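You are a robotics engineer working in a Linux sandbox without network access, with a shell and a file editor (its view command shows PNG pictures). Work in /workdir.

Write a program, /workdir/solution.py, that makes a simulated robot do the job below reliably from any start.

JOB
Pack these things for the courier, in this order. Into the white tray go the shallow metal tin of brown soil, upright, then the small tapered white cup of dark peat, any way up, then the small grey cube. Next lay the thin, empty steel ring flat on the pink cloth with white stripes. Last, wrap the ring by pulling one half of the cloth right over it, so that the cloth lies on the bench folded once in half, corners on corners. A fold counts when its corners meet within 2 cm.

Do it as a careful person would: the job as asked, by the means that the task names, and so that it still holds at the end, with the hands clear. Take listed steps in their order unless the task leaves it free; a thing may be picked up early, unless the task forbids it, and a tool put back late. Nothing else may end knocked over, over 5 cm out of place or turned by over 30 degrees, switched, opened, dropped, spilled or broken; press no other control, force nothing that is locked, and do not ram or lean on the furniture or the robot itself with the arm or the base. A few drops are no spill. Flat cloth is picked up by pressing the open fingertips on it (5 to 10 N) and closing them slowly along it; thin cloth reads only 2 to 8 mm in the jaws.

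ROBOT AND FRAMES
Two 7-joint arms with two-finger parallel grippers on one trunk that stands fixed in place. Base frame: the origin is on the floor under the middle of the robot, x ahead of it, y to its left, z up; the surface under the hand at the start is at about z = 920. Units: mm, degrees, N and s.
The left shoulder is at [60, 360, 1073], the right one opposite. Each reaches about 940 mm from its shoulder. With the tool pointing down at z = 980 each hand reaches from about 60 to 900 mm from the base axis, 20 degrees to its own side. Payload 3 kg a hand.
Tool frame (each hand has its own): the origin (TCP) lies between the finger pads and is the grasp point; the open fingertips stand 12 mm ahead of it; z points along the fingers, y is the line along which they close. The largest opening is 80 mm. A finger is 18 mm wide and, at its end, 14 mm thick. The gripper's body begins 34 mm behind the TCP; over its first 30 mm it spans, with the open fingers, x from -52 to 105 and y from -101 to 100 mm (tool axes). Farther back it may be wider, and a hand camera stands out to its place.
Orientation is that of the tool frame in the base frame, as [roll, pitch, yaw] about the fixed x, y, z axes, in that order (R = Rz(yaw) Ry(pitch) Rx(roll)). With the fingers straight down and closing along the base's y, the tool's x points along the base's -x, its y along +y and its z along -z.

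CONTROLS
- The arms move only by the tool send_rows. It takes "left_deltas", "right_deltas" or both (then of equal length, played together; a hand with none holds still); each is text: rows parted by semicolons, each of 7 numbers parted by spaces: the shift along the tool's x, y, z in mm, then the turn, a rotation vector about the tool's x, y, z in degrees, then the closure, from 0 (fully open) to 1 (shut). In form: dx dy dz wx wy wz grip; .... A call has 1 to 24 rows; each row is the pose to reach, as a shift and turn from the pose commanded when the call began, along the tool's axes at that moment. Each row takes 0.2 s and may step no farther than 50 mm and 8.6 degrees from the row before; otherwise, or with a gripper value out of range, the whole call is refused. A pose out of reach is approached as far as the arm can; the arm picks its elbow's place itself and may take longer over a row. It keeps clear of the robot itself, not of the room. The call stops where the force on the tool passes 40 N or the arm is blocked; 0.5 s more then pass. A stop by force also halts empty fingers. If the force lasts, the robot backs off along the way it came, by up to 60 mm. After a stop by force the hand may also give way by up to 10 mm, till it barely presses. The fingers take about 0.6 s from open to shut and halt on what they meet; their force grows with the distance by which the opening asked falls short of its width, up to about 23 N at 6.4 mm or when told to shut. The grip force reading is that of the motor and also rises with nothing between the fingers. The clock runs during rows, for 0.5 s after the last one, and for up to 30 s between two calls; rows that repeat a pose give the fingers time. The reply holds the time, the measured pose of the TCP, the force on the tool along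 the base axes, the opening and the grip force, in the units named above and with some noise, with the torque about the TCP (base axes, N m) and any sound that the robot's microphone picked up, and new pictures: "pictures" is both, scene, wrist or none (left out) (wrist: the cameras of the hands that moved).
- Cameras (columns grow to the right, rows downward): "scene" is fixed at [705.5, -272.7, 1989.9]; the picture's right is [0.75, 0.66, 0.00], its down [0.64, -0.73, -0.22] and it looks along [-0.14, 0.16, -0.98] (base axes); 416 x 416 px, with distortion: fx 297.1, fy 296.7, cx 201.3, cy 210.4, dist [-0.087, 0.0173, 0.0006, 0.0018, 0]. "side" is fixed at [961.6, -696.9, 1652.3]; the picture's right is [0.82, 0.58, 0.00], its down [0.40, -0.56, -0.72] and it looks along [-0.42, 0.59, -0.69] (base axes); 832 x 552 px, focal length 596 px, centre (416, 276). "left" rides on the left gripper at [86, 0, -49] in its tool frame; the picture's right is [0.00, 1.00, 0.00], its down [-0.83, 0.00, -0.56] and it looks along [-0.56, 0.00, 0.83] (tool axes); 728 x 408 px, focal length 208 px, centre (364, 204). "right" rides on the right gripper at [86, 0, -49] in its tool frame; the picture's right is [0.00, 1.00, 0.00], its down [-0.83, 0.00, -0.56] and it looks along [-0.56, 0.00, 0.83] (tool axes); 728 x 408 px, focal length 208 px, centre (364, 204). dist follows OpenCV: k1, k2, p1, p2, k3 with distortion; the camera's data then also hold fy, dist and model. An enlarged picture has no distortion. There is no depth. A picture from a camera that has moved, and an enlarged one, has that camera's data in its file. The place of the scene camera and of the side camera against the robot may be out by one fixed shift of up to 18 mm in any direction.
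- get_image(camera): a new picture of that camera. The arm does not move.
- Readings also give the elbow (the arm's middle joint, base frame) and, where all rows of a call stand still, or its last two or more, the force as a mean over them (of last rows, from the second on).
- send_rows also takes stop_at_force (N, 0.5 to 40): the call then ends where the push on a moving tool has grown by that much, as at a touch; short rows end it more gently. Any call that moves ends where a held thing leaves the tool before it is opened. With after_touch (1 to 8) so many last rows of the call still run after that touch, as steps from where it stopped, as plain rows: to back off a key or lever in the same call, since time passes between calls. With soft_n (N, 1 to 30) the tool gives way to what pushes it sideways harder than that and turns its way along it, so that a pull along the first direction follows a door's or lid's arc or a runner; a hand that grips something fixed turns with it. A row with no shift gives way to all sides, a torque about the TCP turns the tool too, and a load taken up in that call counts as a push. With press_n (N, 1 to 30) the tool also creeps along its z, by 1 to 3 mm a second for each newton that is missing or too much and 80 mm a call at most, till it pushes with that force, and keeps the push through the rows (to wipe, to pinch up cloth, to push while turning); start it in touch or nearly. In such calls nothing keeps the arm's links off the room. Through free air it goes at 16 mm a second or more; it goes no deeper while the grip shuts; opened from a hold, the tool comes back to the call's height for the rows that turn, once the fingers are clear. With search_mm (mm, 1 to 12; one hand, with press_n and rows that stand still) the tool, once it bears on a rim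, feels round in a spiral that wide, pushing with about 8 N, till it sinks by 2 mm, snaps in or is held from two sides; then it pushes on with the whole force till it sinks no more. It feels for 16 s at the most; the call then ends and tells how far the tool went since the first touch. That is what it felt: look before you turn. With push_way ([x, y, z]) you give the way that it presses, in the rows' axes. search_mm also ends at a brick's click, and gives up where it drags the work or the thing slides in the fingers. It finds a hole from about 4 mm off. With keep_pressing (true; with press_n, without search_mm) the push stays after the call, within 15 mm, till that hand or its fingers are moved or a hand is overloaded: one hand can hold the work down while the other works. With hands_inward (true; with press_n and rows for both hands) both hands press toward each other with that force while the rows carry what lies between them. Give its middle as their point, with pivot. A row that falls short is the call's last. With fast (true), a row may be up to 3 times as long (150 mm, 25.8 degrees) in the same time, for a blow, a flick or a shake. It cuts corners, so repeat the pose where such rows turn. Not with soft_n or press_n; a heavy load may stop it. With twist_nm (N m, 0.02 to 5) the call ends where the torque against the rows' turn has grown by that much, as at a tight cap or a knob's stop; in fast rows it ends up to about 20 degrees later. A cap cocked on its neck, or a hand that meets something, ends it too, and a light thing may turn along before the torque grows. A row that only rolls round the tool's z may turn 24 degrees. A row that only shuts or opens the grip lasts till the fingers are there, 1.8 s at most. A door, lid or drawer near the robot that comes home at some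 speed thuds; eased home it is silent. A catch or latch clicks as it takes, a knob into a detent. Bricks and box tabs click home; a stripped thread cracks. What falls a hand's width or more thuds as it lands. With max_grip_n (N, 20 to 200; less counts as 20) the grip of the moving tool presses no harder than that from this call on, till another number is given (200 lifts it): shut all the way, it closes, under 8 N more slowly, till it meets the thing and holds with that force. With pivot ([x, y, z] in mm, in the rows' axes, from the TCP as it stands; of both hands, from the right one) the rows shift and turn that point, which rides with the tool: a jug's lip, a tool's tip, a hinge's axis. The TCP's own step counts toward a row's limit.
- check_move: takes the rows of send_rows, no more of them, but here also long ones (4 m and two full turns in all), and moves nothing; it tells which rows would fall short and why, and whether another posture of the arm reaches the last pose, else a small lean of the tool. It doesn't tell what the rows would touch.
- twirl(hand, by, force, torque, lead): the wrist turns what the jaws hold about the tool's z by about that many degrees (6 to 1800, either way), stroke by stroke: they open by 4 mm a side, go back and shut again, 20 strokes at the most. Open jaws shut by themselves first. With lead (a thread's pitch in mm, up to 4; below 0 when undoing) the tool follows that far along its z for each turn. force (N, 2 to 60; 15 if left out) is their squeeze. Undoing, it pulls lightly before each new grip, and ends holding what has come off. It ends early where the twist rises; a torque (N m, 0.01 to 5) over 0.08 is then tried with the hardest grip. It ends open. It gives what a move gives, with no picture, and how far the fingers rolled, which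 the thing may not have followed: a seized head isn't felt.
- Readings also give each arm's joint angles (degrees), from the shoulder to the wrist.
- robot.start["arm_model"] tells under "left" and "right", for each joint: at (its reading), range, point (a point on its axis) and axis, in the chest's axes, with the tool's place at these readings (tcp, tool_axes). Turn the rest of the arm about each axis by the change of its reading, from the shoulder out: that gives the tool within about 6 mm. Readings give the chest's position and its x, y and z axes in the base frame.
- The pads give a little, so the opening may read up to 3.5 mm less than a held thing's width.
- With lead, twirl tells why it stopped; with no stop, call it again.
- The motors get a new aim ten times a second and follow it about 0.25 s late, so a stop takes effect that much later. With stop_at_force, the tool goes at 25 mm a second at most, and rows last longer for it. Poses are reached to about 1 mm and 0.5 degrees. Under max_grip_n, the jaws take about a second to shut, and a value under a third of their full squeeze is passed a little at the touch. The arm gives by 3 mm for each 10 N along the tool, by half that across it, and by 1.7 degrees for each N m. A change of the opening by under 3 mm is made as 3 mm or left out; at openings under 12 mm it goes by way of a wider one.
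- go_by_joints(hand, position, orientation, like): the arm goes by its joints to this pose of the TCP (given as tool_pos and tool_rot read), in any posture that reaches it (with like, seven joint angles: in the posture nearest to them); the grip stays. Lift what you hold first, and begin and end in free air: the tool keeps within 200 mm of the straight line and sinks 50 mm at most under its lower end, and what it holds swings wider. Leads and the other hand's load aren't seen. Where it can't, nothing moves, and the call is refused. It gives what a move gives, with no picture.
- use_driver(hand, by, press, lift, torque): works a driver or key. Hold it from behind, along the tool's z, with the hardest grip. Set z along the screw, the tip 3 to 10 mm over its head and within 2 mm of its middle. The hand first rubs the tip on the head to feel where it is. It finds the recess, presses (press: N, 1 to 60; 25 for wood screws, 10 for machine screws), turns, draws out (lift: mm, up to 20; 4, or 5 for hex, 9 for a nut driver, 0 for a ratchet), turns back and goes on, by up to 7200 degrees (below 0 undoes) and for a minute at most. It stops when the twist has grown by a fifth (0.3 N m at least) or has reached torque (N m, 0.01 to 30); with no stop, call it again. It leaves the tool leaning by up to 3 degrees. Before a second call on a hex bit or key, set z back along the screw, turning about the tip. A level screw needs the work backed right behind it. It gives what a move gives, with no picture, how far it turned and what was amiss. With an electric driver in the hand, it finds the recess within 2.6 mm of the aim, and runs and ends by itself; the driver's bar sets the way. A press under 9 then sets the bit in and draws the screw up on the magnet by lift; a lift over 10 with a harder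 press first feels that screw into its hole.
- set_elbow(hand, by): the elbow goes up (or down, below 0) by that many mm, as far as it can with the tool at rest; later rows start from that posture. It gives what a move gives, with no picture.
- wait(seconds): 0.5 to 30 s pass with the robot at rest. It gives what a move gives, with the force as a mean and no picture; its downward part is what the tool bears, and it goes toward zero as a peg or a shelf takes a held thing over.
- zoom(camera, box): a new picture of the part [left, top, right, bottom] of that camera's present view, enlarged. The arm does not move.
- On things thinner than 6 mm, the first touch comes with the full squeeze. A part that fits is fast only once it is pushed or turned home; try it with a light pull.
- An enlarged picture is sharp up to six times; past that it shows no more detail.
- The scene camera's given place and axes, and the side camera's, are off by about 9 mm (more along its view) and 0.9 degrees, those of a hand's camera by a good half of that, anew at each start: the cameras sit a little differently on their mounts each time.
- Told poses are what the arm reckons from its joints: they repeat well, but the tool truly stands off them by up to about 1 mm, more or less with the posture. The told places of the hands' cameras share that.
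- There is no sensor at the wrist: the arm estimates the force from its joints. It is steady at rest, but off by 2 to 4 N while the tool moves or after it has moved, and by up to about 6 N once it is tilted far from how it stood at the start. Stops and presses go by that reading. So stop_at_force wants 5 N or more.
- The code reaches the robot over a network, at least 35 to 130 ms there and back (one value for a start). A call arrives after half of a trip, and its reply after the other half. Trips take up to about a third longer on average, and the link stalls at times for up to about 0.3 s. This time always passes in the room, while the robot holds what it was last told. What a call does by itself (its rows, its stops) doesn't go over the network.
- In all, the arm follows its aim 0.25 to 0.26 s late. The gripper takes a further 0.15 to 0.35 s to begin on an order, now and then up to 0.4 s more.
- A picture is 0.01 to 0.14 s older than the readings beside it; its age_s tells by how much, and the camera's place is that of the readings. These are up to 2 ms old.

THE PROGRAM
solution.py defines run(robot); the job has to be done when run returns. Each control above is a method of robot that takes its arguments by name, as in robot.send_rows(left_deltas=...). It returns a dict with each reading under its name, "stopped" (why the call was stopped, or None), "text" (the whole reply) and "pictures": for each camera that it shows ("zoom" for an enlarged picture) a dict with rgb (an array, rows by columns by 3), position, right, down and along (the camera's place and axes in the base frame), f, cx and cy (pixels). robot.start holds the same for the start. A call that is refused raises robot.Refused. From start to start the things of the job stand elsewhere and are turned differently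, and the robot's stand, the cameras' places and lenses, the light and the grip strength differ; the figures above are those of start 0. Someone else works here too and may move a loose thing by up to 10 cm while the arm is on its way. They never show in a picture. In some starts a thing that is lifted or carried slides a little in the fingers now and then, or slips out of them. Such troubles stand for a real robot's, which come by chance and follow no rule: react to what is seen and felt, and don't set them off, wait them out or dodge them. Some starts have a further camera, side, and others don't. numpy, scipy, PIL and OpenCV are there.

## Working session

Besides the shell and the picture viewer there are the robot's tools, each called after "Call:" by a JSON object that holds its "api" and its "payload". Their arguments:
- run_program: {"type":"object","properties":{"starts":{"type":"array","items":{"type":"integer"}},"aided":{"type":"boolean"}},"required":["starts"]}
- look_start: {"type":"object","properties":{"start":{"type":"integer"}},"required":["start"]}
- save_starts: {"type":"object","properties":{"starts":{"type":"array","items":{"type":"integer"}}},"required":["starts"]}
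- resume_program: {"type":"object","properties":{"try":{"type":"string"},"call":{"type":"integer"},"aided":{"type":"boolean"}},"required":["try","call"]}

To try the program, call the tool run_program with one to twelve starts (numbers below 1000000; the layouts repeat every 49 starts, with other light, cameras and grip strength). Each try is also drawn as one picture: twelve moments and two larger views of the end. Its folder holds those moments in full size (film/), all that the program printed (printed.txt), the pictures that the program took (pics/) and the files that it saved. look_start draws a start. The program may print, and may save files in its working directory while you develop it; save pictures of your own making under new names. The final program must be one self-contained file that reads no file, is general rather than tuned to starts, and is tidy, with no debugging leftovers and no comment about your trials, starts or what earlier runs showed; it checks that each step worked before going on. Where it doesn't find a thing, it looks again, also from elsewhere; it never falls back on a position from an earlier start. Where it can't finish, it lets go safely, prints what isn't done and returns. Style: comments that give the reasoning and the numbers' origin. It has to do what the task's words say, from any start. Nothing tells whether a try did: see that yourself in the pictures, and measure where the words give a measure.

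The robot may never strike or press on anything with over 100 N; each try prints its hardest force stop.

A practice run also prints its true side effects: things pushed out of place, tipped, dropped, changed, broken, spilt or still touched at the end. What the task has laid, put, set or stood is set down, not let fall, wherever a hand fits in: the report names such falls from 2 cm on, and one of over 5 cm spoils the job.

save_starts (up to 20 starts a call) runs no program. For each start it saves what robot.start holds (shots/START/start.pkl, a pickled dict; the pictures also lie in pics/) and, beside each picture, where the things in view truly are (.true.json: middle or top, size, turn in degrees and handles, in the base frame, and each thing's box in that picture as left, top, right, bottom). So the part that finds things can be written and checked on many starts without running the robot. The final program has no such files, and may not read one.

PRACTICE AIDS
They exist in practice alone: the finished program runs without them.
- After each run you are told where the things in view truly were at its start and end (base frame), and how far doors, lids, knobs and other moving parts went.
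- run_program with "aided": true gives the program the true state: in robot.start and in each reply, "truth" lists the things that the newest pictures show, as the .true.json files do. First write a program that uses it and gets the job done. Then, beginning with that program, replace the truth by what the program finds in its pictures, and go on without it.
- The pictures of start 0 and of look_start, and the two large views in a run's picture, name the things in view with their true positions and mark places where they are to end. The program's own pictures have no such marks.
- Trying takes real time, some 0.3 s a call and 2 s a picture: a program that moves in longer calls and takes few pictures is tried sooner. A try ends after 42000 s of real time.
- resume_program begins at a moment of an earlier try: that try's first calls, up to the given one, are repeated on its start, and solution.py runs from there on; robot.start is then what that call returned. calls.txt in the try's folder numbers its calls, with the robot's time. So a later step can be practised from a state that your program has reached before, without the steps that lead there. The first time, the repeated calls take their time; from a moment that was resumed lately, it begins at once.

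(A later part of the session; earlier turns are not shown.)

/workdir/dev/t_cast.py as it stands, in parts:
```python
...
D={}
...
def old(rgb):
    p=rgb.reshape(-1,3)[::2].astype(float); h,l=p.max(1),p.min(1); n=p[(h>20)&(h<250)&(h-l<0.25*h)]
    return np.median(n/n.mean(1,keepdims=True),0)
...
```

```bash
cd /workdir/dev; cat t_cast.py; cat t_pk.py; cat a_base.py
```

```text
import pickle,glob,numpy as np
np.set_printoptions(precision=2,suppress=True,linewidth=200)
D={}
for f in glob.glob('/workdir/data/casts_*.pkl'): D.update(pickle.load(open(f,'rb')))
def old(rgb):
    p=rgb.reshape(-1,3)[::2].astype(float); h,l=p.max(1),p.min(1); n=p[(h>20)&(h<250)&(h-l<0.25*h)]
    return np.median(n/n.mean(1,keepdims=True),0)
if __name__=='__main__':
    R=[(s,k,np.array([old(p) for p in P])) for s in D for k,P in D[s].items()]
    A=np.array([r[2][0] for r in R]); print(np.percentile(A,[0,1,5,50,95,99,100],axis=0).T)
    R=[r for r in R if len(r[2])==3]; R.sort(key=lambda r:-np.ptp(r[2],axis=0).max())
    for r in R[:10]: print(r[0],r[1],*r[2])
    print(np.percentile([np.ptp(r[2],axis=0).max() for r in R],[50,90,95]))
from replay import *
import sys
C,V=views_of(f'/workdir/data/runs/{sys.argv[1]}.pkl'); N=[int(a) for a in sys.argv[2:]]
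K=np.array([t['own_corners'] for t in C[0][2]['truth'] if 'own_corners' in t][0])[:,:2]; sh=Sheet(K.mean(0),220,CLOTH_TOP,1.6); top=[];bot=[]
for n in N:
    im,m=V[n].plan(sh); c=Colours(im); r,g,b=im.astype(float).transpose(2,0,1); ins=(abs(sh.points()[...,:2]-K.mean(0)).max(-1)<130)&m
    red=((r-g)/(r+5))[ins]; blue=((b-g)/(r+5))[ins]; print(n,C[n][1].get('camera'),'cast',V[n].camera.cast.round(2).tolist(),'r',np.percentile(r[ins],[10,50,90]),'red',np.percentile(red,[30,50,90]).round(2).tolist(),'blue',np.percentile(blue,[30,50,90]).round(3).tolist(),'pink %.2f'%c.pink[ins].mean())
    top.append(up(np.where(m[...,None],im,im//3))); bot.append(up(np.dstack([c.pink*255,m*60,m*60]).astype(np.uint8)))
cv2.imwrite('/workdir/view/a.png',np.vstack([np.hstack(top),np.hstack(bot)])[...,::-1])
"""Pack the tin, the cup and the cube into the tray, then wrap the ring in the cloth.

How it goes about it:
  1. Both hands look at the cloth from several sides. The pictures have to agree, which
     gives the true mounting of each camera; after that, places are good to about 1 mm.
  2. A thing is found by the outline of its top, in pictures redrawn as plans at that height.
  3. Grips, places and ways are chosen by the room that they leave round a model of the hand.
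  4. Each step is looked at or felt before and after, and is done again if it went wrong.

Units are mm, degrees and N, in the base frame. A pose is [x, y, z, yaw, tilt, opening]: yaw 0
has the hand's camera on the robot's side, and a tilt above 0 raises the camera's side.
"""
import itertools
from contextlib import suppress
from dataclasses import dataclass, replace

import cv2
import numpy as np
from scipy.optimize import least_squares
from scipy.spatial import ConvexHull, cKDTree
from scipy.spatial.transform import Rotation

BENCH = 920.0  # height of the bench, from the job sheet
CLOTH_TOP, TRAY_FLOOR = BENCH + 2, BENCH + 4  # over it by the cloth's and the tray's thickness
HANDS = ("left", "right")
SIDE = {"left": 1, "right": -1}
SHOULDER = {hand: np.array([60.0, 360 * SIDE[hand], 1073]) for hand in HANDS}
# A square that holds all that the hands can reach in front of the robot.
AREA_MIDDLE, AREA_HALF = np.array([600.0, 0.0]), 620


class Trouble(Exception):
    """A step went wrong; the caller looks again and tries anew."""


class Lost(Trouble):
    """The tray has gone from where it was."""


class Halt(Exception):
    """To go on might do harm."""


# ---------------------------------------------------------------- geometry

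def heading(angle):
    """The level unit vector, or vectors, at this angle from the base's x."""
    angle = np.radians(angle)
    return np.stack([np.cos(angle), np.sin(angle)], -1)


def bearing(vector):
    return np.degrees(np.arctan2(vector[..., 1], vector[..., 0]))


def wrap(angle, period=360):
    return (angle + period / 2) % period - period / 2


def norm(vectors):
    return np.sqrt((vectors * vectors).sum(-1))


def unit(vector):
    return vector / norm(vector)


def spin(angle):
    """Columns: the level axes of a frame that is turned by this angle."""
    return np.stack([heading(angle), heading(angle + 90)], -1)


def grid(*values):
    """All combinations of these values, one to a row."""
    return np.array(list(itertools.product(*values)), float)


def axes(poses):
    """The tool's axes, as columns, at one pose or many."""
    yaw, tilt = np.radians(poses[..., 3]), np.radians(poses[..., 4])
    cy, sy, ct, st = np.cos(yaw), np.sin(yaw), np.cos(tilt), np.sin(tilt)
    return np.stack([np.stack([-cy * ct, -sy * ct, st], -1),
                     np.stack([-sy, cy, 0 * cy], -1),
                     np.stack([-cy * st, -sy * st, -ct], -1)], -1)


def carried(points, poses):
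    """Where points of the tool frame are at one pose or many."""
    return points @ np.swapaxes(axes(poses), -1, -2) + poses[..., None, :3]


def at_height(pose, z):
    return np.r_[pose[:2], z, pose[3:]]


def opened(pose, opening):
    return np.r_[pose[:5], opening]


def block(x, y, z, pitch=12):
    """Points on the faces of a box with these ranges."""
    ranges = np.sort([x, y, z], 1)
    points = grid(*(np.linspace(a, b, int(np.ceil((b - a) / pitch)) + 1) for a, b in ranges))
    return points[((points == ranges[:, 0]) | (points == ranges[:, 1])).any(1)]


def drum(radius, heights):
    """Points on a cylinder round the z axis."""
    rim = radius * heading(np.arange(0, 360, 22.5))
    return np.vstack([np.c_[rim, np.full(len(rim), z)] for z in heights])


# The hand's parts in its tool frame. The job sheet gives only the box round them all, too
# coarse beside the rail; these sizes are read from pictures of one hand taken by the other.
BODY = [block((-22, 22), (-102, 102), (-34, -112), 22),  # housing
        block((-53, -30), (-18, 18), (-44, -83), 20),  # box on its back
        drum(21, (-17, 17))[:, [0, 2, 1]] + (94, 0, -67),  # camera, with 3 mm for its mounting
        block((-30, 30), (20, 90), (-115, -155), 40),  # button head
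        drum(45, (-110, -140, -170, -210))]  # wrist


def fingers(opening):
    """The two fingers: 15 mm thick at the pad, flaring to 27 mm at the root."""
    section = np.array([(0, 12), (15, 12), (0, 3), (15, 3), (0, -6), (16, -6), (21, -14),
                        (27, -22), (15, -22), (27, -34), (15, -34)], float)
    return [np.array([(x, side * (opening / 2 + y), z) for x in (-9.5, 0, 9.5) for y, z in section])
            for side in (-1, 1)]


def hand_points(opening):
    return np.vstack(fingers(opening) + BODY)


# ---------------------------------------------------------------- the things

@dataclass(frozen=True, eq=False)
class Kind:
    """A thing's shape: an upright prism on a rectangle with round corners (or a circle).

    Shapes of one name are equal: they are the same thing, standing or lying.
    """
    name: str
    half: tuple  # half of its length and width; the jaws close across the width
    corner: float  # radius of the corners
    height: float
    rim: float  # how far inside the outline the middle of its bright rim runs
    period: float  # the turn after which it looks the same; 0 if round
    grip: float = 0  # height of the grip above its foot
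    slopes: tuple = ()  # of a round thing on its side: the angles at which its axis may rise toward its open end, x
    taper: float = 0  # by how much its radius then grows for each mm along x
    upset: bool = False  # it has to be stood up before it is packed

    @property
    def lying(self):
        return bool(self.slopes)

    def __eq__(self, other):
        return isinstance(other, Kind) and self.name == other.name

    def __hash__(self):
        return hash(self.name)


# Sizes as measured on the things. The grips keep the fingertips (12 mm below the grip) off
# the bench and lie above the middle, so that the thing hangs steadily.
TIN = Kind("tin", (30, 30), 30, 28, 0.5, 0, 19)
CUP = Kind("cup", (23, 23), 23, 40, 1.8, 0, 31)
CUBE = Kind("cube", (25, 25), 0, 50, 0, 90, 35)
RING = Kind("ring", (32, 32), 32, 20, 1.0, 0, 16)
TRAY = Kind("tray", (95, 85), 14, 30, 0.5, 180)
# How the tin and the cup may come to rest after a fall.
LYING_TIN = Kind("tin", (14, 30), 0, 60, 0, 180, 35, slopes=(0,), upset=True)
# With its base on the tray's rim it rests at 25 to 60 degrees: outside these it tips over or off the rim.
LEANING_TIN = replace(LYING_TIN, period=360, slopes=(28, 42, 56))
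UPTURNED_TIN = replace(TIN, upset=True)
ENDWISE_TIN = replace(LYING_TIN, half=(30, 14), grip=44)  # the lying tin, for jaws that close on its ends
LYING_CUP = Kind("cup", (20, 19.3), 0, 44, 0, 360, 18, slopes=(10.5,), taper=0.185)
UPTURNED_CUP = replace(CUP, rim=7.4, grip=25)
SHAPES = {TIN: [TIN, LYING_TIN, LEANING_TIN, UPTURNED_TIN], CUP: [CUP, LYING_CUP, UPTURNED_CUP]}
PEG = Kind("something", (10, 10), 10, 40, 0, 0)  # stands for what is felt but not seen
TRAY_WALL = 8  # the tray's wall leans, and takes this much of its floor


@dataclass
class Thing:
    kind: Kind
    xy: np.ndarray
    yaw: float = 0.0
    foot: float = BENCH
    score: float = 0.0  # how well it matched the pictures, 0 to 1

    def beside(self, points):
        """Level distance of points from the outline; below 0 inside."""
        kind = self.kind
        q = abs((points[..., :2] - self.xy) @ spin(self.yaw)) - np.subtract(kind.half, kind.corner)
        return norm(np.maximum(q, 0)) + np.minimum(q.max(-1), 0) - kind.corner

    def gap(self, points):
        """Distance of points from the thing; of the tray, from its wall."""
        side = self.beside(points)
        if self.kind is TRAY:
            side = abs(side + TRAY_WALL / 2) - TRAY_WALL / 2
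        return corner_gap(side, points[..., 2] - self.foot - self.kind.height)

    def outline(self, inset=0.0, pitch=1.0):
        """Points along the outline, from the thing's middle, and the angles of their normals."""
        core, radius = np.subtract(self.kind.half, self.kind.corner), self.kind.corner - inset
        corners = core * [(1, 1), (-1, 1), (-1, -1), (1, -1)]
        points, normals = [], []
        for i in range(4):
            bend = 90 * i + np.linspace(0, 90, int(radius * np.pi / 2 / pitch), endpoint=False)
            a, b = corners[[i, (i + 1) % 4]] + radius * heading(90 * i + 90)
            side = np.linspace(a, b, int(norm(b - a) / pitch), endpoint=False)
            points += [corners[i] + radius * heading(bend), side]
            normals += [bend, np.full(len(side), 90 * i + 90)]
        return np.vstack(points) @ spin(self.yaw).T, np.concatenate(normals) + self.yaw

    def points(self):
        """Points on its side, from foot to top."""
        rim = self.xy + self.outline(pitch=10)[0]
        return np.vstack([np.c_[rim, np.full(len(rim), self.foot + z)]
                          for z in np.linspace(0, self.kind.height, 3)])


def corner_gap(side, above):
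    """Distance from a prism, given the distances beside it and above its top."""
    return np.where((side > 0) & (above > 0), np.hypot(side, above), np.maximum(side, above))


@dataclass
class Rail:
    """The blue socket rail: a long prism with sloping sides, cut off square at its near end."""
    xy: np.ndarray  # middle of the near end
    yaw: float  # the way it runs from there
    # Its section, by triangulation: half widths at the foot and the top, its height, and the
    # height of the upright lip at its foot.
    FOOT, TOP, HEIGHT, LIP = 131.0, 23.0, 130.0, 10.0

    def gap(self, points):
        q = (points[..., :2] - self.xy) @ spin(self.yaw)
        side, z = abs(q[..., 1]) - self.FOOT, points[..., 2] - BENCH
        run, rise = self.FOOT - self.TOP, self.HEIGHT - self.LIP
        slope = (side * rise + (z - self.LIP) * run) / np.hypot(rise, run)
        return corner_gap(-q[..., 0], np.maximum(np.maximum(slope, side), z - self.HEIGHT))


class Clutter:
    """Things that are none of the job's: a patch of the bench, all taken as of one height."""

    def __init__(self, sheet, patch, height):
        self.sheet, self.height = sheet, height
        cells = cv2.distanceTransform((~patch).astype(np.uint8), cv2.DIST_L2, 5)
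        self.distance = sheet.cell * np.minimum(cells, sheet.count)  # it is endless if the patch is empty

    def gap(self, points):
        return corner_gap(self.distance[self.sheet.cells(points)], points[..., 2] - BENCH - self.height)


class Column:
    """An arm's own base and shoulder, which stand within 100 mm of its first axis."""

    def __init__(self, hand):
        self.xy = SHOULDER[hand][:2]

    def gap(self, points):
        return norm(points[..., :2] - self.xy) - 100
```

```bash
cd /workdir/dev; cat c_arm.py; sed -n 1,140p e_job.py
```

```text
# ---------------------------------------------------------------- the arms

def wrist(hand, poses):
    """Where the forearm ends. From the arm's model: 207 mm behind the TCP, 88 mm off its axis."""
    along = axes(poses)[..., 2]
    flange = poses[..., :3] - 207 * along
    back = SHOULDER[hand] - flange
    back -= (back * along).sum(-1, keepdims=True) * along
    return flange + 88 * back / norm(back)[..., None]


def forearm(hand, poses):
    """Points under the forearm, which is 110 mm thick and bows sideways. At worst it lies level."""
    joint = wrist(hand, poses)
    frame = spin(bearing(SHOULDER[hand] - joint))
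    level = joint[:, None, :2] + grid(range(0, 161, 40), range(-80, 81, 40)) @ np.swapaxes(frame, -1, -2)
    return np.dstack([level, np.broadcast_to(joint[:, 2:] - 60, level.shape[:2])])


def twist(hand, poses):
    """About what the last joint reads; it runs from -209 to 119."""
    return SIDE[hand] * (poses[..., 3] - bearing(poses[..., :2] - SHOULDER[hand][:2]))


def unwound(hand, poses, near=-45):
    """The poses with their yaw counted so that the last joint reads as near as can be to this."""
    poses = np.array(poses, float)
    poses[..., 3] -= SIDE[hand] * 360 * np.round((twist(hand, poses) - near) / 360)
    return poses


def strain(hand, poses):
    """A cost that is 0 for easy poses, about 10 at the arm's limits and steep beyond them."""
    span = norm(wrist(hand, poses) - SHOULDER[hand])  # 719 when stretched, 170 when folded up
    excess = np.stack([(span - 680) / 32, (260 - span) / 80, (abs(twist(hand, poses) + 45) - 125) / 27])
    return 10 * (np.maximum(excess, 0) ** 3).sum(0) + 100 * (excess > 1.1).any(0)


def drawn_in(hand, pose):
    """The pose, drawn toward the shoulder till the arm has 70 mm of reach to spare."""
    pose = unwound(hand, pose)
    while norm(wrist(hand, pose) - SHOULDER[hand]) > 650:
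        pose[:2] -= 10 * unit(pose[:2] - SHOULDER[hand][:2])
    return pose


def steps(path, pace):
    """Poses along the path's straight legs, no farther apart than pace (mm, degrees, mm of opening)."""
    poses = []
    for a, b in zip(path, path[1:]):
        count = max(norm(b[:3] - a[:3]) / pace[0], norm(b[3:5] - a[3:5]) / pace[1], abs(b[5] - a[5]) / pace[2])
        if count > 0.05:
            poses.extend(np.linspace(a, b, int(np.ceil(count)) + 1)[1:])
    return np.array(poses or path[-1:])


# Steps for a row of 0.2 s. The robot allows 50 mm and 8.6 degrees.
BRISK, STEADY, GENTLE = (45, 8, 80), (28, 6, 80), (10, 3, 80)


def paced(path, pace):
    """Poses along a path, one to a row. The arm lags by a row, so it rests a row at each bend."""
    return np.vstack([[*steps([a, b], pace), b] for a, b in zip(path, path[1:]) if abs(a - b).max() > 2] or path[-1:])


class Rig:
    """The robot, moved by poses in the base frame."""

    def __init__(self, robot):
        self.robot = robot
        self.pose = {hand: np.r_[np.zeros(5), 80.0] for hand in HANDS}
        self.frame = {}
        self.load = {hand: None for hand in HANDS}  # points of what a hand holds, in its frame
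        self.knocks = 0  # how often a move has ended on something that wasn't seen
        self.note(robot.start)
        pictures = robot.start["pictures"]
        # The job sheet tells how far off the cameras' given places and axes may be.
        self.cameras = {hand: Camera(pictures[hand]["rgb"], 4, 0.5) for hand in HANDS}
        self.cameras["scene"] = Camera(pictures["scene"]["rgb"], 20, 1)
        self.scene = pictures["scene"]

    def note(self, reply):
        self.reading = reply
        for hand in HANDS:
            frame = Rotation.from_euler("xyz", reply[hand + "_tool_rot"], degrees=True).as_matrix()
            yaw, tilt = bearing(frame[:2, 1]) - 90, bearing(np.array([-frame[2, 2], frame[2, 0]]))
            pose = np.r_[reply[hand + "_tool_pos"], yaw, tilt, self.pose[hand][5]]
            self.pose[hand] = unwound(hand, pose, reply[hand + "_joint angles"][6])
            self.frame[hand] = frame

    def width(self, hand):
        return self.reading[hand + "_grip_width"]

    def rows(self, hand, poses):
        """The poses as rows for the robot, which count from the tool as it stands."""
        frame = self.frame[hand]
        turns = Rotation.from_matrix(frame.T @ axes(poses)).as_rotvec(degrees=True)
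        for before, turn in zip(turns, turns[1:]):
            if norm(turn - before) > 270:  # past half a turn, go on the same way round
                turn -= 360 * unit(turn)
        table = np.c_[(poses[:, :3] - self.pose[hand][:3]) @ frame, turns, 1 - poses[:, 5].clip(0, 80) / 80]
        return "; ".join(" ".join(f"{value:.3f}" for value in row) for row in table)

    def can_follow(self, *stages):
        """Ask the robot whether it can make these moves, each a path for one hand or both, in turn."""
        poses = {hand: [pose] for hand, pose in self.pose.items()}
        for paths in stages:
            for hand, path in paths.items():
                poses[hand].extend(paced([poses[hand][-1], *path], BRISK))
            count = max(map(len, poses.values()))
            for rows in poses.values():
                rows.extend(rows[-1:] * (count - len(rows)))
        # The check takes 24 rows, of any length: the bends, and the rest spread evenly.
        moving = np.diff(list(poses.values()), axis=1).any(2)
        bends = 1 + np.flatnonzero((moving[:, :-1] & ~moving[:, 1:]).any(0))[:20]
        some = np.union1d(bends, np.linspace(count - 1, 1, 24 - len(bends)).round()).astype(int)
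        reply = self.robot.check_move(**{hand + "_deltas": self.rows(hand, np.array(rows)[some])
                                         for hand, rows in poses.items()})
        return "fall short" not in reply["text"]

    def play(self, poses, **options):
        """Send each hand its poses, one to a row. Returns why they were cut short, or None."""
        count = max(map(len, poses.values()))
        calls = int(np.ceil(count / 24))
        for numbers in np.array_split(np.arange(count), calls):
            part = {hand: rows[np.minimum(numbers, len(rows) - 1)] for hand, rows in poses.items()}
            reply = self.robot.send_rows(**{hand + "_deltas": self.rows(hand, rows) for hand, rows in part.items()},
                                         **options)
            for hand, rows in part.items():
                self.pose[hand][5] = rows[-1, 5]
            self.note(reply)
            if "left the tool" in (reply["stopped"] or ""):  # the jaws are still on their way to shut
                self.note(self.robot.wait(seconds=0.5))
            if reply["stopped"] or "out of reach" in reply["text"]:
                return reply["stopped"] or "out of reach"
        return None

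    def move(self, paths, pace=BRISK):
        """Take each hand along its path."""
        if why := self.play({hand: paced([self.pose[hand], *path], pace) for hand, path in paths.items()}):
            self.knocks += "force" in why or "blocked" in why
            if self.knocks > 2:
                raise Halt("the arms keep meeting something that isn't seen")
            raise Trouble(f"a move was cut short ({why})")

    def tried(self, paths):
        """The same where it may fail. Returns whether the hands got there."""
        with suppress(Trouble):
            self.move(paths)
            return True
        return False

    def lower(self, hand, pose):
        """Go over the pose and slowly down to it, or to a touch. Returns by how much it fell short."""
        start = self.pose[hand]
        # 7 N is just over what the force reading is off by while the arm moves.
        self.play({hand: steps([start, at_height(pose, start[2] - 5), pose], (5, 3, 80))}, stop_at_force=7)
        return self.pose[hand][2] - pose[2]

    def jaws(self, hand, opening, **options):
        """Open or shut the jaws; such a row lasts till they are there. Returns their width."""
        self.play({hand: opened(self.pose[hand], opening)[None]}, **options)
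        return self.width(hand)

    def parts(self):
        """The convex parts of both arms, for leaving them out of pictures."""
        parts = []
        ball = grid(*[(-55, 55)] * 3)  # the links are about 110 mm thick
        for hand, pose in self.pose.items():
            held = [] if self.load[hand] is None else [self.load[hand]]
            parts += [carried(part, pose) for part in fingers(self.width(hand)) + BODY + held]
            # The last joint tells which way the wrist lies. The forearm bows round it on the inner side.
            flange, last = pose[:3] - 207 * axes(pose)[:, 2], self.reading[hand + "_joint angles"][6]
            back, outward = heading(np.array([last, last + 90])) * (1, SIDE[hand]) @ axes(pose).T[:2]
            elbow, joint = np.array(self.reading[hand + "_elbow"]), flange + 88 * back
            bow = joint - 75 * outward
            for link in ([SHOULDER[hand], elbow], [elbow, joint, bow, (elbow + 2 * bow) / 3], [joint, flange]):
                parts.append(np.vstack([point + ball for point in link]))
        return parts

    def view(self, hand, picture=None):
        picture = picture or self.robot.get_image(camera=hand)["pictures"][hand]
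        return View(self.cameras[hand], picture, self.parts())

    def scene_view(self, middle, half):
        """The scene camera's view of a square of the bench; enlarged, it has no distortion."""
        scene = self.scene
        corners = np.c_[middle + grid((-half, half), (-half, half)), np.full(4, BENCH)] - scene["position"]
        q = corners @ np.array([scene["right"], scene["down"], scene["along"]]).T
        pixels = (scene["f"] * q[:, :2] / q[:, 2:] + [scene["cx"], scene["cy"]]).clip(0, scene["rgb"].shape[1::-1])
        box = [int(value) for value in (*pixels.min(0), *pixels.max(0))]
        return View(self.cameras["scene"], self.robot.zoom(camera="scene", box=box)["pictures"]["zoom"], self.parts())


# ---------------------------------------------------------------- the job

# A score is the share of an outline that shows as an edge. Stray edges line up with under half of it.
FOUND, SURE = 0.47, 0.55
GRIP_REACH = 905  # from the shoulder, at a tilt of 40
PARK = {hand: np.array([330, 480 * SIDE[hand], 1220, -45 * SIDE[hand], 10, 80.0]) for hand in HANDS}
# Two stands for the first look, counted from the cloth's middle. They turn the cameras every
# way, which is what tells a mount's errors from the cloth's place.
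STANDS = [{"left": (0, 180, 1260, -90, 25, 80), "right": (10, -300, 1260, 20, 15, 80)},
          {"left": (-120, 490, 1270, -10, 12, 80), "right": (0, -80, 1260, 90, 25, 80)}]


class Job:
    def __init__(self, robot):
        self.rig = Rig(robot)
        self.fixed = [Column(hand) for hand in HANDS]
        self.things = {}
        self.cloth = None
        self.ground = None  # the hull of what stands on the bench
        self.way = None  # the way in which the cloth's free half will go

    # ---- looking

    def obstacles(self, without=None):
        return self.fixed + [thing for kind, thing in self.things.items() if kind != without]

    def ways(self, goals):
        """The moves, one after another, that take the hands to these poses without their meeting."""
        rig = self.rig
        for least in (150, 0) if rig.knocks else (0, 150):  # after a knock they rather keep high
            paths = {hand: route(hand, rig.pose[hand], goal, self.obstacles(), least) for hand, goal in goals.items()}
            singly = [{hand: path} for hand, path in paths.items()]
            for stages in [[paths]] + [singly, singly[::-1]] * (len(paths) - 1):
                if rig.can_follow(*stages):
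                    return stages
        raise Trouble("the arms find no way there")

    def go(self, goals):
        """Take empty hands to their poses. A hand that is given none gets out of the way."""
        rig = self.rig
        goals = {hand: unwound(hand, goals.get(hand, PARK[hand])) for hand in sorted(HANDS, key=goals.__contains__)}
        for _ in range(3):
            left = {hand: goal for hand, goal in goals.items() if abs(goal - rig.pose[hand]).max() > 5}
            if not left or all(rig.tried(stage) for stage in self.ways(left)):
                return
        raise Trouble("the arms are held up on their way")

    def carry_route(self, hand, kind, load, start, end, before=()):
        """The lowest way that the arm can follow with a load, from one pose to just over another."""
        above = opened(at_height(end, end[2] + CARRY - (kind is not RING) * (TRAY_FLOOR - BENCH)), 0)
        for least in (0, 60, 100, 150):
            path = route(hand, start, above, self.obstacles(kind), least, load, self.ground)
            if self.rig.can_follow({hand: [*before, start, *path, end]}):
                return path
        raise Trouble(f"the arm finds no way for the {kind.name}")

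    def look(self, middle, *hands):
        return [self.rig.view(hand) for hand in hands] + [self.rig.scene_view(middle, 230)]

    def note(self, thing):
        """Keep a thing's place. What lies in the tray goes along with it."""
        tray = self.things.get(TRAY)
        inside = tray and {kind: other for kind, other in {**self.things, thing.kind: thing}.items()
                           if kind is not TRAY and tray.beside(other.xy) < 0}
        if inside and thing.kind is TRAY:
            turn = wrap(thing.yaw - tray.yaw, TRAY.period)
            for kind, other in inside.items():
                xy = thing.xy + spin(turn) @ (other.xy - tray.xy)
                self.things[kind] = replace(other, xy=xy, yaw=other.yaw + turn)
        self.things[thing.kind] = replace(thing, foot=TRAY_FLOOR if thing.kind in (inside or ()) else BENCH)

    def update(self, views, middle, held=None):
        """Note where the things near this place are now. Returns the kinds that were seen."""
        seen = []
        for kind in sorted(self.things, key=lambda kind: kind is not TRAY):
            old = self.things[kind]
            if kind != held and old.beside(middle) < 200:
                others = [thing for thing in self.things.values() if thing.kind != held]
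                new = spot(old.kind, views, old.xy, 125, others, old.foot)
                log("  update", kind.name, new.xy, new.yaw, new.score, new.xy - old.xy)
                # A lying thing's outline is plainer, and other edges mimic it better.
                needed, share = (SURE, 0.5) if old.kind.lying else (FOUND, 0.85)
                if new.score > needed:
                    self.note(new)
                    seen.append(kind)
                # What is mostly hidden matches poorly, but still about the best where it was.
                elif spot(old.kind, views, old.xy, 4, [], old.foot).score > max(0.18, share * new.score):
                    log("    still there")
                    seen.append(kind)
        return seen

    def look_round(self):
        """Look at the cloth from all sides till the cameras agree on it. Returns the views and its middle."""
        rig = self.rig
        views = [rig.view(hand, rig.reading["pictures"][hand]) for hand in HANDS]
        views.append(rig.scene_view(AREA_MIDDLE, 450))
        for _ in range(3):
            for stand in STANDS:
                corners = pink_corners(views, AREA_MIDDLE, AREA_HALF, 3)
                middle = AREA_MIDDLE if corners is None else corners.mean(0)
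                rig.tried({hand: [drawn_in(hand, np.r_[middle, 0, 0, 0, 0] + pose)] for hand, pose in stand.items()})
                views += [rig.view(hand) for hand in HANDS] + [rig.scene_view(AREA_MIDDLE, 450)]
            if calibrate(views, middle):
                return views, middle
            views = views[-3:]  # the cloth may have been moved between two looks
        raise Trouble("the cameras do not agree on the cloth")

    def survey(self):
        """Calibrate the cameras, and find the cloth, the things and what is in the way."""
        rig = self.rig
        views, middle = self.look_round()
        self.cloth = Cloth(views, middle)
        log("corners", self.cloth.corners.ravel())
        rail = find_rail([view for view in views if view.camera is not rig.cameras["scene"]])
        log(rail)
        for kind in (TRAY, TIN, CUBE, RING, CUP):  # the cup, as the easiest to mistake, comes last
            thing = spot(kind, views, AREA_MIDDLE, AREA_HALF, self.things.values())
            log("  found", thing.kind.name, thing.xy, thing.yaw, thing.score)
            if thing.score > FOUND:
                self.things[kind] = thing
        known = [thing.beside for thing in self.things.values()] + ([rail.gap] if rail else [])
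        known.append(lambda cells: norm(cells[..., :2] - middle) - 200)
        self.fixed += ([rail] if rail else []) + find_clutter(views, known)
        standing = [*self.things.values(), *([rail] if rail else [])]
        self.ground = ConvexHull([*self.cloth.corners, *(thing.xy for thing in standing)])

    def look_down(self, place, number=0):
        """Look at a place from high up; with each number from another side."""
        hand = HANDS[int(place[1] < 0)]
        way = place - SHOULDER[hand][:2]
        stand = SHOULDER[hand][:2] + way * np.clip(norm(way), 330, 600) / norm(way)
        with suppress(Trouble):  # from wherever the hand gets to, it still sees much
            # With a tilt of 25 the camera looks nearly straight down, from 60 mm beside the TCP.
            self.go({hand: np.r_[stand, 1150, bearing(way) - SIDE[hand] * 45 * (number % 3), 25, 80]})
        return self.look(place, hand)

    def search(self, kind):
        """Look for a thing, standing or fallen: round its last place, then all over the bench."""
        places = [self.things[kind].xy] if kind in self.things else []
        views, doubtful = [], []
```

```bash
cd /workdir/dev; cat > t_cast2.py <<'EOF'
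from t_cast import *
import cv2
print(len(D)); 
k=[s for s in D if '792' in str(s)]; print(k, list(D)[:5], {c:[p.shape for p in P] for c,P in D[k[0]].items()})
R=[(s,c,old(P[0])) for s in D for c,P in D[s].items()]
R.sort(key=lambda r:-(r[2][0]-r[2][2]))
sel=R[:4]+R[-4:]+[(k[0],c,old(D[k[0]][c][0])) for c in D[k[0]]]
for r in sel: print(r)
ims=[cv2.resize(D[s][c][0],(364,204)) for s,c,_ in sel]
while len(ims)%4: ims.append(ims[0]*0)
cv2.imwrite('/workdir/view/a.png',np.vstack([np.hstack(ims[i:i+4]) for i in range(0,len(ims),4)])[...,::-1])
EOF
python t_cast2.py
```

```text
124
[792] [501, 502, 505, 506, 509] {'left': [(204, 364, 3), (204, 364, 3), (204, 364, 3)], 'right': [(204, 364, 3), (204, 364, 3), (204, 364, 3)], 'scene': [(208, 208, 3), (208, 208, 3), (208, 208, 3), (208, 208, 3)]}
(24, 'scene', array([1.13, 0.98, 0.89]))
(24, 'right', array([1.11, 0.99, 0.9 ]))
(54, 'right', array([1.09, 1.01, 0.9 ]))
(26, 'left', array([1.08, 1.  , 0.92]))
(27, 'right', array([0.96, 1.01, 1.04]))
(27, 'left', array([0.94, 1.  , 1.06]))
(792, 'right', array([0.98, 0.9 , 1.12]))
(6, 'scene', array([0.91, 1.01, 1.08]))
(792, 'left', array([1.06, 1.  , 0.94]))
(792, 'right', array([0.98, 0.9 , 1.12]))
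(792, 'scene', array([1.03, 1.01, 0.97]))
```

View /workdir/view/a.png

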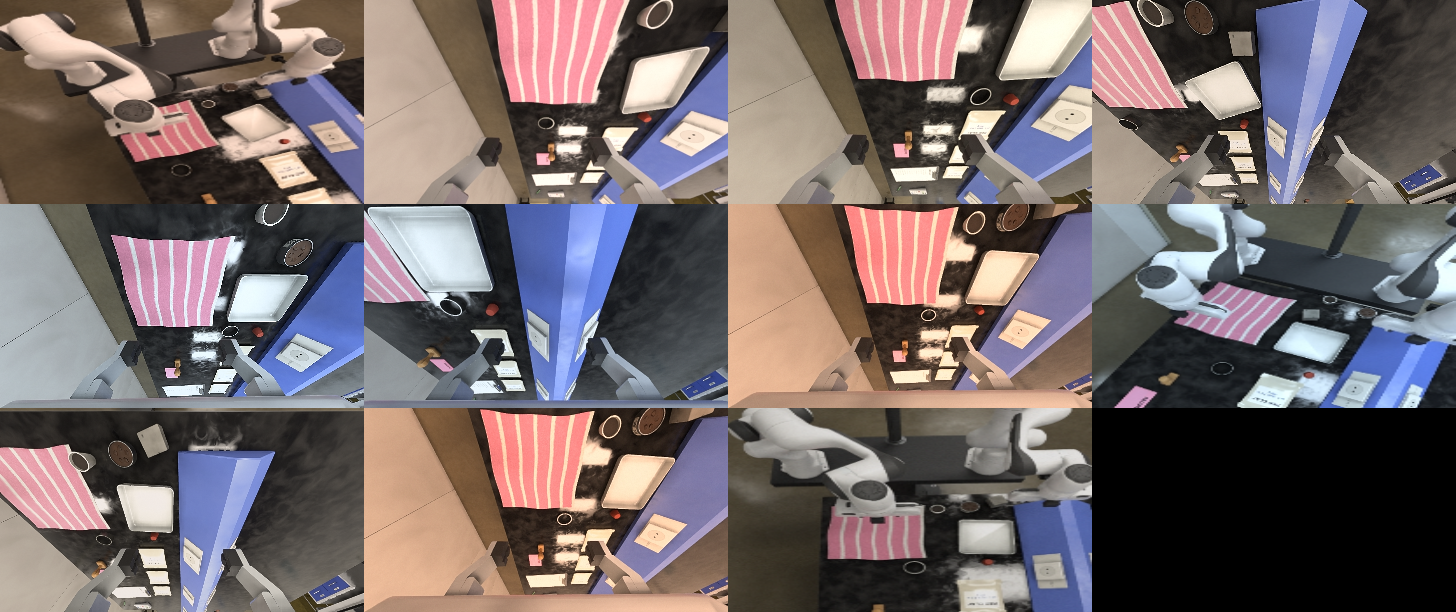

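```bash
cd /workdir/dev; cat > t_cast3.py <<'EOF'
from t_cast import *
def new(rgb,n=2):
    p=rgb.reshape(-1,3)[::2].astype(float); p=p[(p.max(1)>20)&(p.max(1)<250)]
    t=p/p.mean(1,keepdims=True); cast=np.median(t,0)
    for _ in range(n):
        q=t/cast; cast=np.median(t[np.ptp(q,axis=1)<0.25*q.max(1)],0)
    return cast
for n in (0,1,2,3):
    R=[(s,c,old(P[0]),new(P[0],n)) for s in D for c,P in D[s].items()]
    R.sort(key=lambda r:-abs(r[2]-r[3]).max())
    print(n,np.percentile([abs(r[2]-r[3]).max() for r in R],[50,90,99]).round(3))
    for r in R[:6]: print('  ',*r)
    S=[np.ptp([new(p,n) for p in P[:3]],axis=0).max() for s in D for c,P in D[s].items() if len(P)>=3]
    print('  spread',np.percentile(S,[50,90,99,100]).round(3))
S=[np.ptp([old(p) for p in P[:3]],axis=0).max() for s in D for c,P in D[s].items() if len(P)>=3]
print('old spread',np.percentile(S,[50,90,99,100]).round(3))
EOF
python t_cast3.py
```

```text
0 [0.   0.02 0.03]
   792 right [0.98 0.9  1.12] [1.23 0.97 0.79]
   24 scene [1.13 0.98 0.89] [1.19 0.98 0.84]
   0 right [1.07 1.   0.93] [1.11 1.   0.91]
   4 right [1.04 1.   0.97] [1.07 1.   0.94]
   501 scene [1.03 1.   0.97] [1.06 1.   0.95]
   38 left [1.05 1.   0.95] [1.07 1.   0.93]
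  spread [0.01 0.04 0.06 0.08]
1 [0.   0.01 0.03]
   792 right [0.98 0.9  1.12] [1.24 0.97 0.79]
   24 scene [1.13 0.98 0.89] [1.19 0.98 0.84]
   501 scene [1.03 1.   0.97] [1.06 1.01 0.94]
   38 scene [1.05 1.   0.95] [1.08 1.01 0.92]
   0 right [1.07 1.   0.93] [1.1  1.   0.91]
   574 left [1.04 1.   0.96] [1.07 1.   0.94]
  spread [0.01 0.03 0.04 0.07]
2 [0.   0.01 0.03]
   792 right [0.98 0.9  1.12] [1.24 0.97 0.79]
   24 scene [1.13 0.98 0.89] [1.19 0.98 0.83]
   501 scene [1.03 1.   0.97] [1.06 1.01 0.94]
   38 scene [1.05 1.   0.95] [1.08 1.01 0.92]
   0 right [1.07 1.   0.93] [1.1  1.   0.91]
   574 left [1.04 1.   0.96] [1.07 1.   0.94]
  spread [0.01 0.03 0.04 0.07]
3 [0.   0.01 0.03]
   792 right [0.98 0.9  1.12] [1.24 0.97 0.79]
   24 scene [1.13 0.98 0.89] [1.19 0.98 0.83]
   501 scene [1.03 1.   0.97] [1.06 1.01 0.94]
   38 scene [1.05 1.   0.95] [1.08 1.01 0.92]
   0 right [1.07 1.   0.93] [1.1  1.   0.91]
   574 left [1.04 1.   0.96] [1.07 1.   0.94]
  spread [0.01 0.03 0.04 0.07]
old spread [0.01 0.02 0.02 0.24]
```

```bash
cd /workdir/dev; cat > t_cast4.py <<'EOF'
from t_cast import *
import cv2
def new(rgb,w=0.25,n=2):
    p=rgb.reshape(-1,3)[::2].astype(float); p=p[(p.max(1)>20)&(p.max(1)<250)]
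    t=p/p.mean(1,keepdims=True); cast=np.median(t,0)
    for _ in range(n):
        q=t/cast; cast=np.median(t[np.ptp(q,axis=1)<w*q.max(1)],0)
    return cast
def bright(rgb,lo=90):
    p=rgb.reshape(-1,3)[::2].astype(float); p=p[(p.max(1)>20)&(p.max(1)<250)]
    t=p/p.mean(1,keepdims=True); cast=np.median(t,0)
    q=t/cast; return np.median(t[(np.ptp(q,axis=1)<0.2*q.max(1))&(p.mean(1)>lo)],0)
def dark(rgb,hi=70):
    p=rgb.reshape(-1,3)[::2].astype(float); p=p[(p.max(1)>20)&(p.max(1)<250)]
    t=p/p.mean(1,keepdims=True); cast=np.median(t,0)
    q=t/cast; return np.median(t[(np.ptp(q,axis=1)<0.2*q.max(1))&(p.mean(1)<hi)],0)
E={'old':old,'new':new,'n15':lambda p:new(p,0.15,4),'n10':lambda p:new(p,0.10,6),'bright':bright,'dark':dark}
out={k:[] for k in E}; names=[]
for s in D:
  for c,P in D[s].items():
    c0=new(P[0]); px=[]
    for p in P:
        q=p/c0; r,g,b=q.transpose(2,0,1); m=((r-g)/(r+5)>0.15)&((b-g)/(r+5)>0.0)&(r>80)&(p.max(2)<250)
        m=cv2.erode(m.astype(np.uint8),np.ones((3,3),np.uint8))>0; px.append(p[m])
    px=np.vstack(px).astype(float)
    if len(px)<200: print('few',s,c,len(px)); continue
    names.append((s,c))
    for k,f in E.items():
        r,g,b=(px/f(P[0])).T; out[k].append([np.median((r-g)/(r+5)),np.median((b-g)/(r+5))])
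for k,v in out.items():
    v=np.array(v)
    for c in ('left','right','scene'):
        m=np.array([n[1]==c for n in names]); print(k,c,'red',np.percentile(v[m,0],[0,2,50,98,100]).round(3).tolist(),'blue',np.percentile(v[m,1],[0,2,50,98,100]).round(3).tolist(),'sd',v[m].std(0).round(3).tolist())
EOF
python t_cast4.py
```

```text
few 505 right 17
few 543 scene 23
few 792 right 151
few 31 right 44
few 5 scene 106
few 26 scene 0
few 88 left 0
few 15 left 0
few 28 left 0
few 32 left 0
few 38 scene 163
old left red [0.271, 0.277, 0.313, 0.354, 0.356] blue [0.089, 0.093, 0.109, 0.121, 0.125] sd [0.02, 0.007]
old right red [0.312, 0.318, 0.334, 0.346, 0.348] blue [0.117, 0.118, 0.126, 0.136, 0.143] sd [0.007, 0.004]
old scene red [0.348, 0.353, 0.361, 0.371, 0.376] blue [0.112, 0.114, 0.119, 0.136, 0.143] sd [0.005, 0.005]
new left red [0.272, 0.276, 0.311, 0.354, 0.355] blue [0.089, 0.093, 0.11, 0.132, 0.137] sd [0.02, 0.01]
new right red [0.312, 0.317, 0.333, 0.344, 0.346] blue [0.122, 0.124, 0.129, 0.148, 0.155] sd [0.006, 0.006]
new scene red [0.335, 0.345, 0.359, 0.37, 0.376] blue [0.111, 0.114, 0.123, 0.149, 0.168] sd [0.007, 0.01]
n15 left red [0.273, 0.277, 0.314, 0.354, 0.356] blue [0.089, 0.092, 0.106, 0.12, 0.126] sd [0.02, 0.007]
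n15 right red [0.313, 0.318, 0.336, 0.347, 0.351] blue [0.111, 0.112, 0.124, 0.129, 0.13] sd [0.007, 0.005]
n15 scene red [0.349, 0.354, 0.363, 0.371, 0.377] blue [0.105, 0.11, 0.115, 0.121, 0.124] sd [0.004, 0.003]
n10 left red [0.273, 0.277, 0.314, 0.354, 0.356] blue [0.09, 0.093, 0.106, 0.12, 0.126] sd [0.02, 0.007]
n10 right red [0.313, 0.318, 0.337, 0.348, 0.351] blue [0.11, 0.111, 0.124, 0.129, 0.13] sd [0.007, 0.005]
n10 scene red [0.35, 0.355, 0.363, 0.371, 0.377] blue [0.104, 0.109, 0.114, 0.119, 0.121] sd [0.004, 0.002]
bright left red [0.271, 0.281, 0.313, 0.356, 0.358] blue [0.095, 0.1, 0.112, 0.126, 0.129] sd [0.02, 0.007]
bright right red [0.312, 0.317, 0.334, 0.346, 0.352] blue [0.118, 0.121, 0.128, 0.152, 0.18] sd [0.007, 0.008]
bright scene red [0.345, 0.348, 0.363, 0.372, 0.375] blue [0.111, 0.113, 0.119, 0.141, 0.171] sd [0.006, 0.008]
dark left red [0.267, 0.271, 0.309, 0.348, 0.353] blue [0.08, 0.082, 0.101, 0.119, 0.128] sd [0.019, 0.01]
dark right red [0.305, 0.31, 0.332, 0.347, 0.351] blue [0.097, 0.102, 0.115, 0.13, 0.134] sd [0.009, 0.007]
dark scene red [0.329, 0.343, 0.358, 0.372, 0.38] blue [0.084, 0.099, 0.113, 0.127, 0.149] sd [0.007, 0.008]
```

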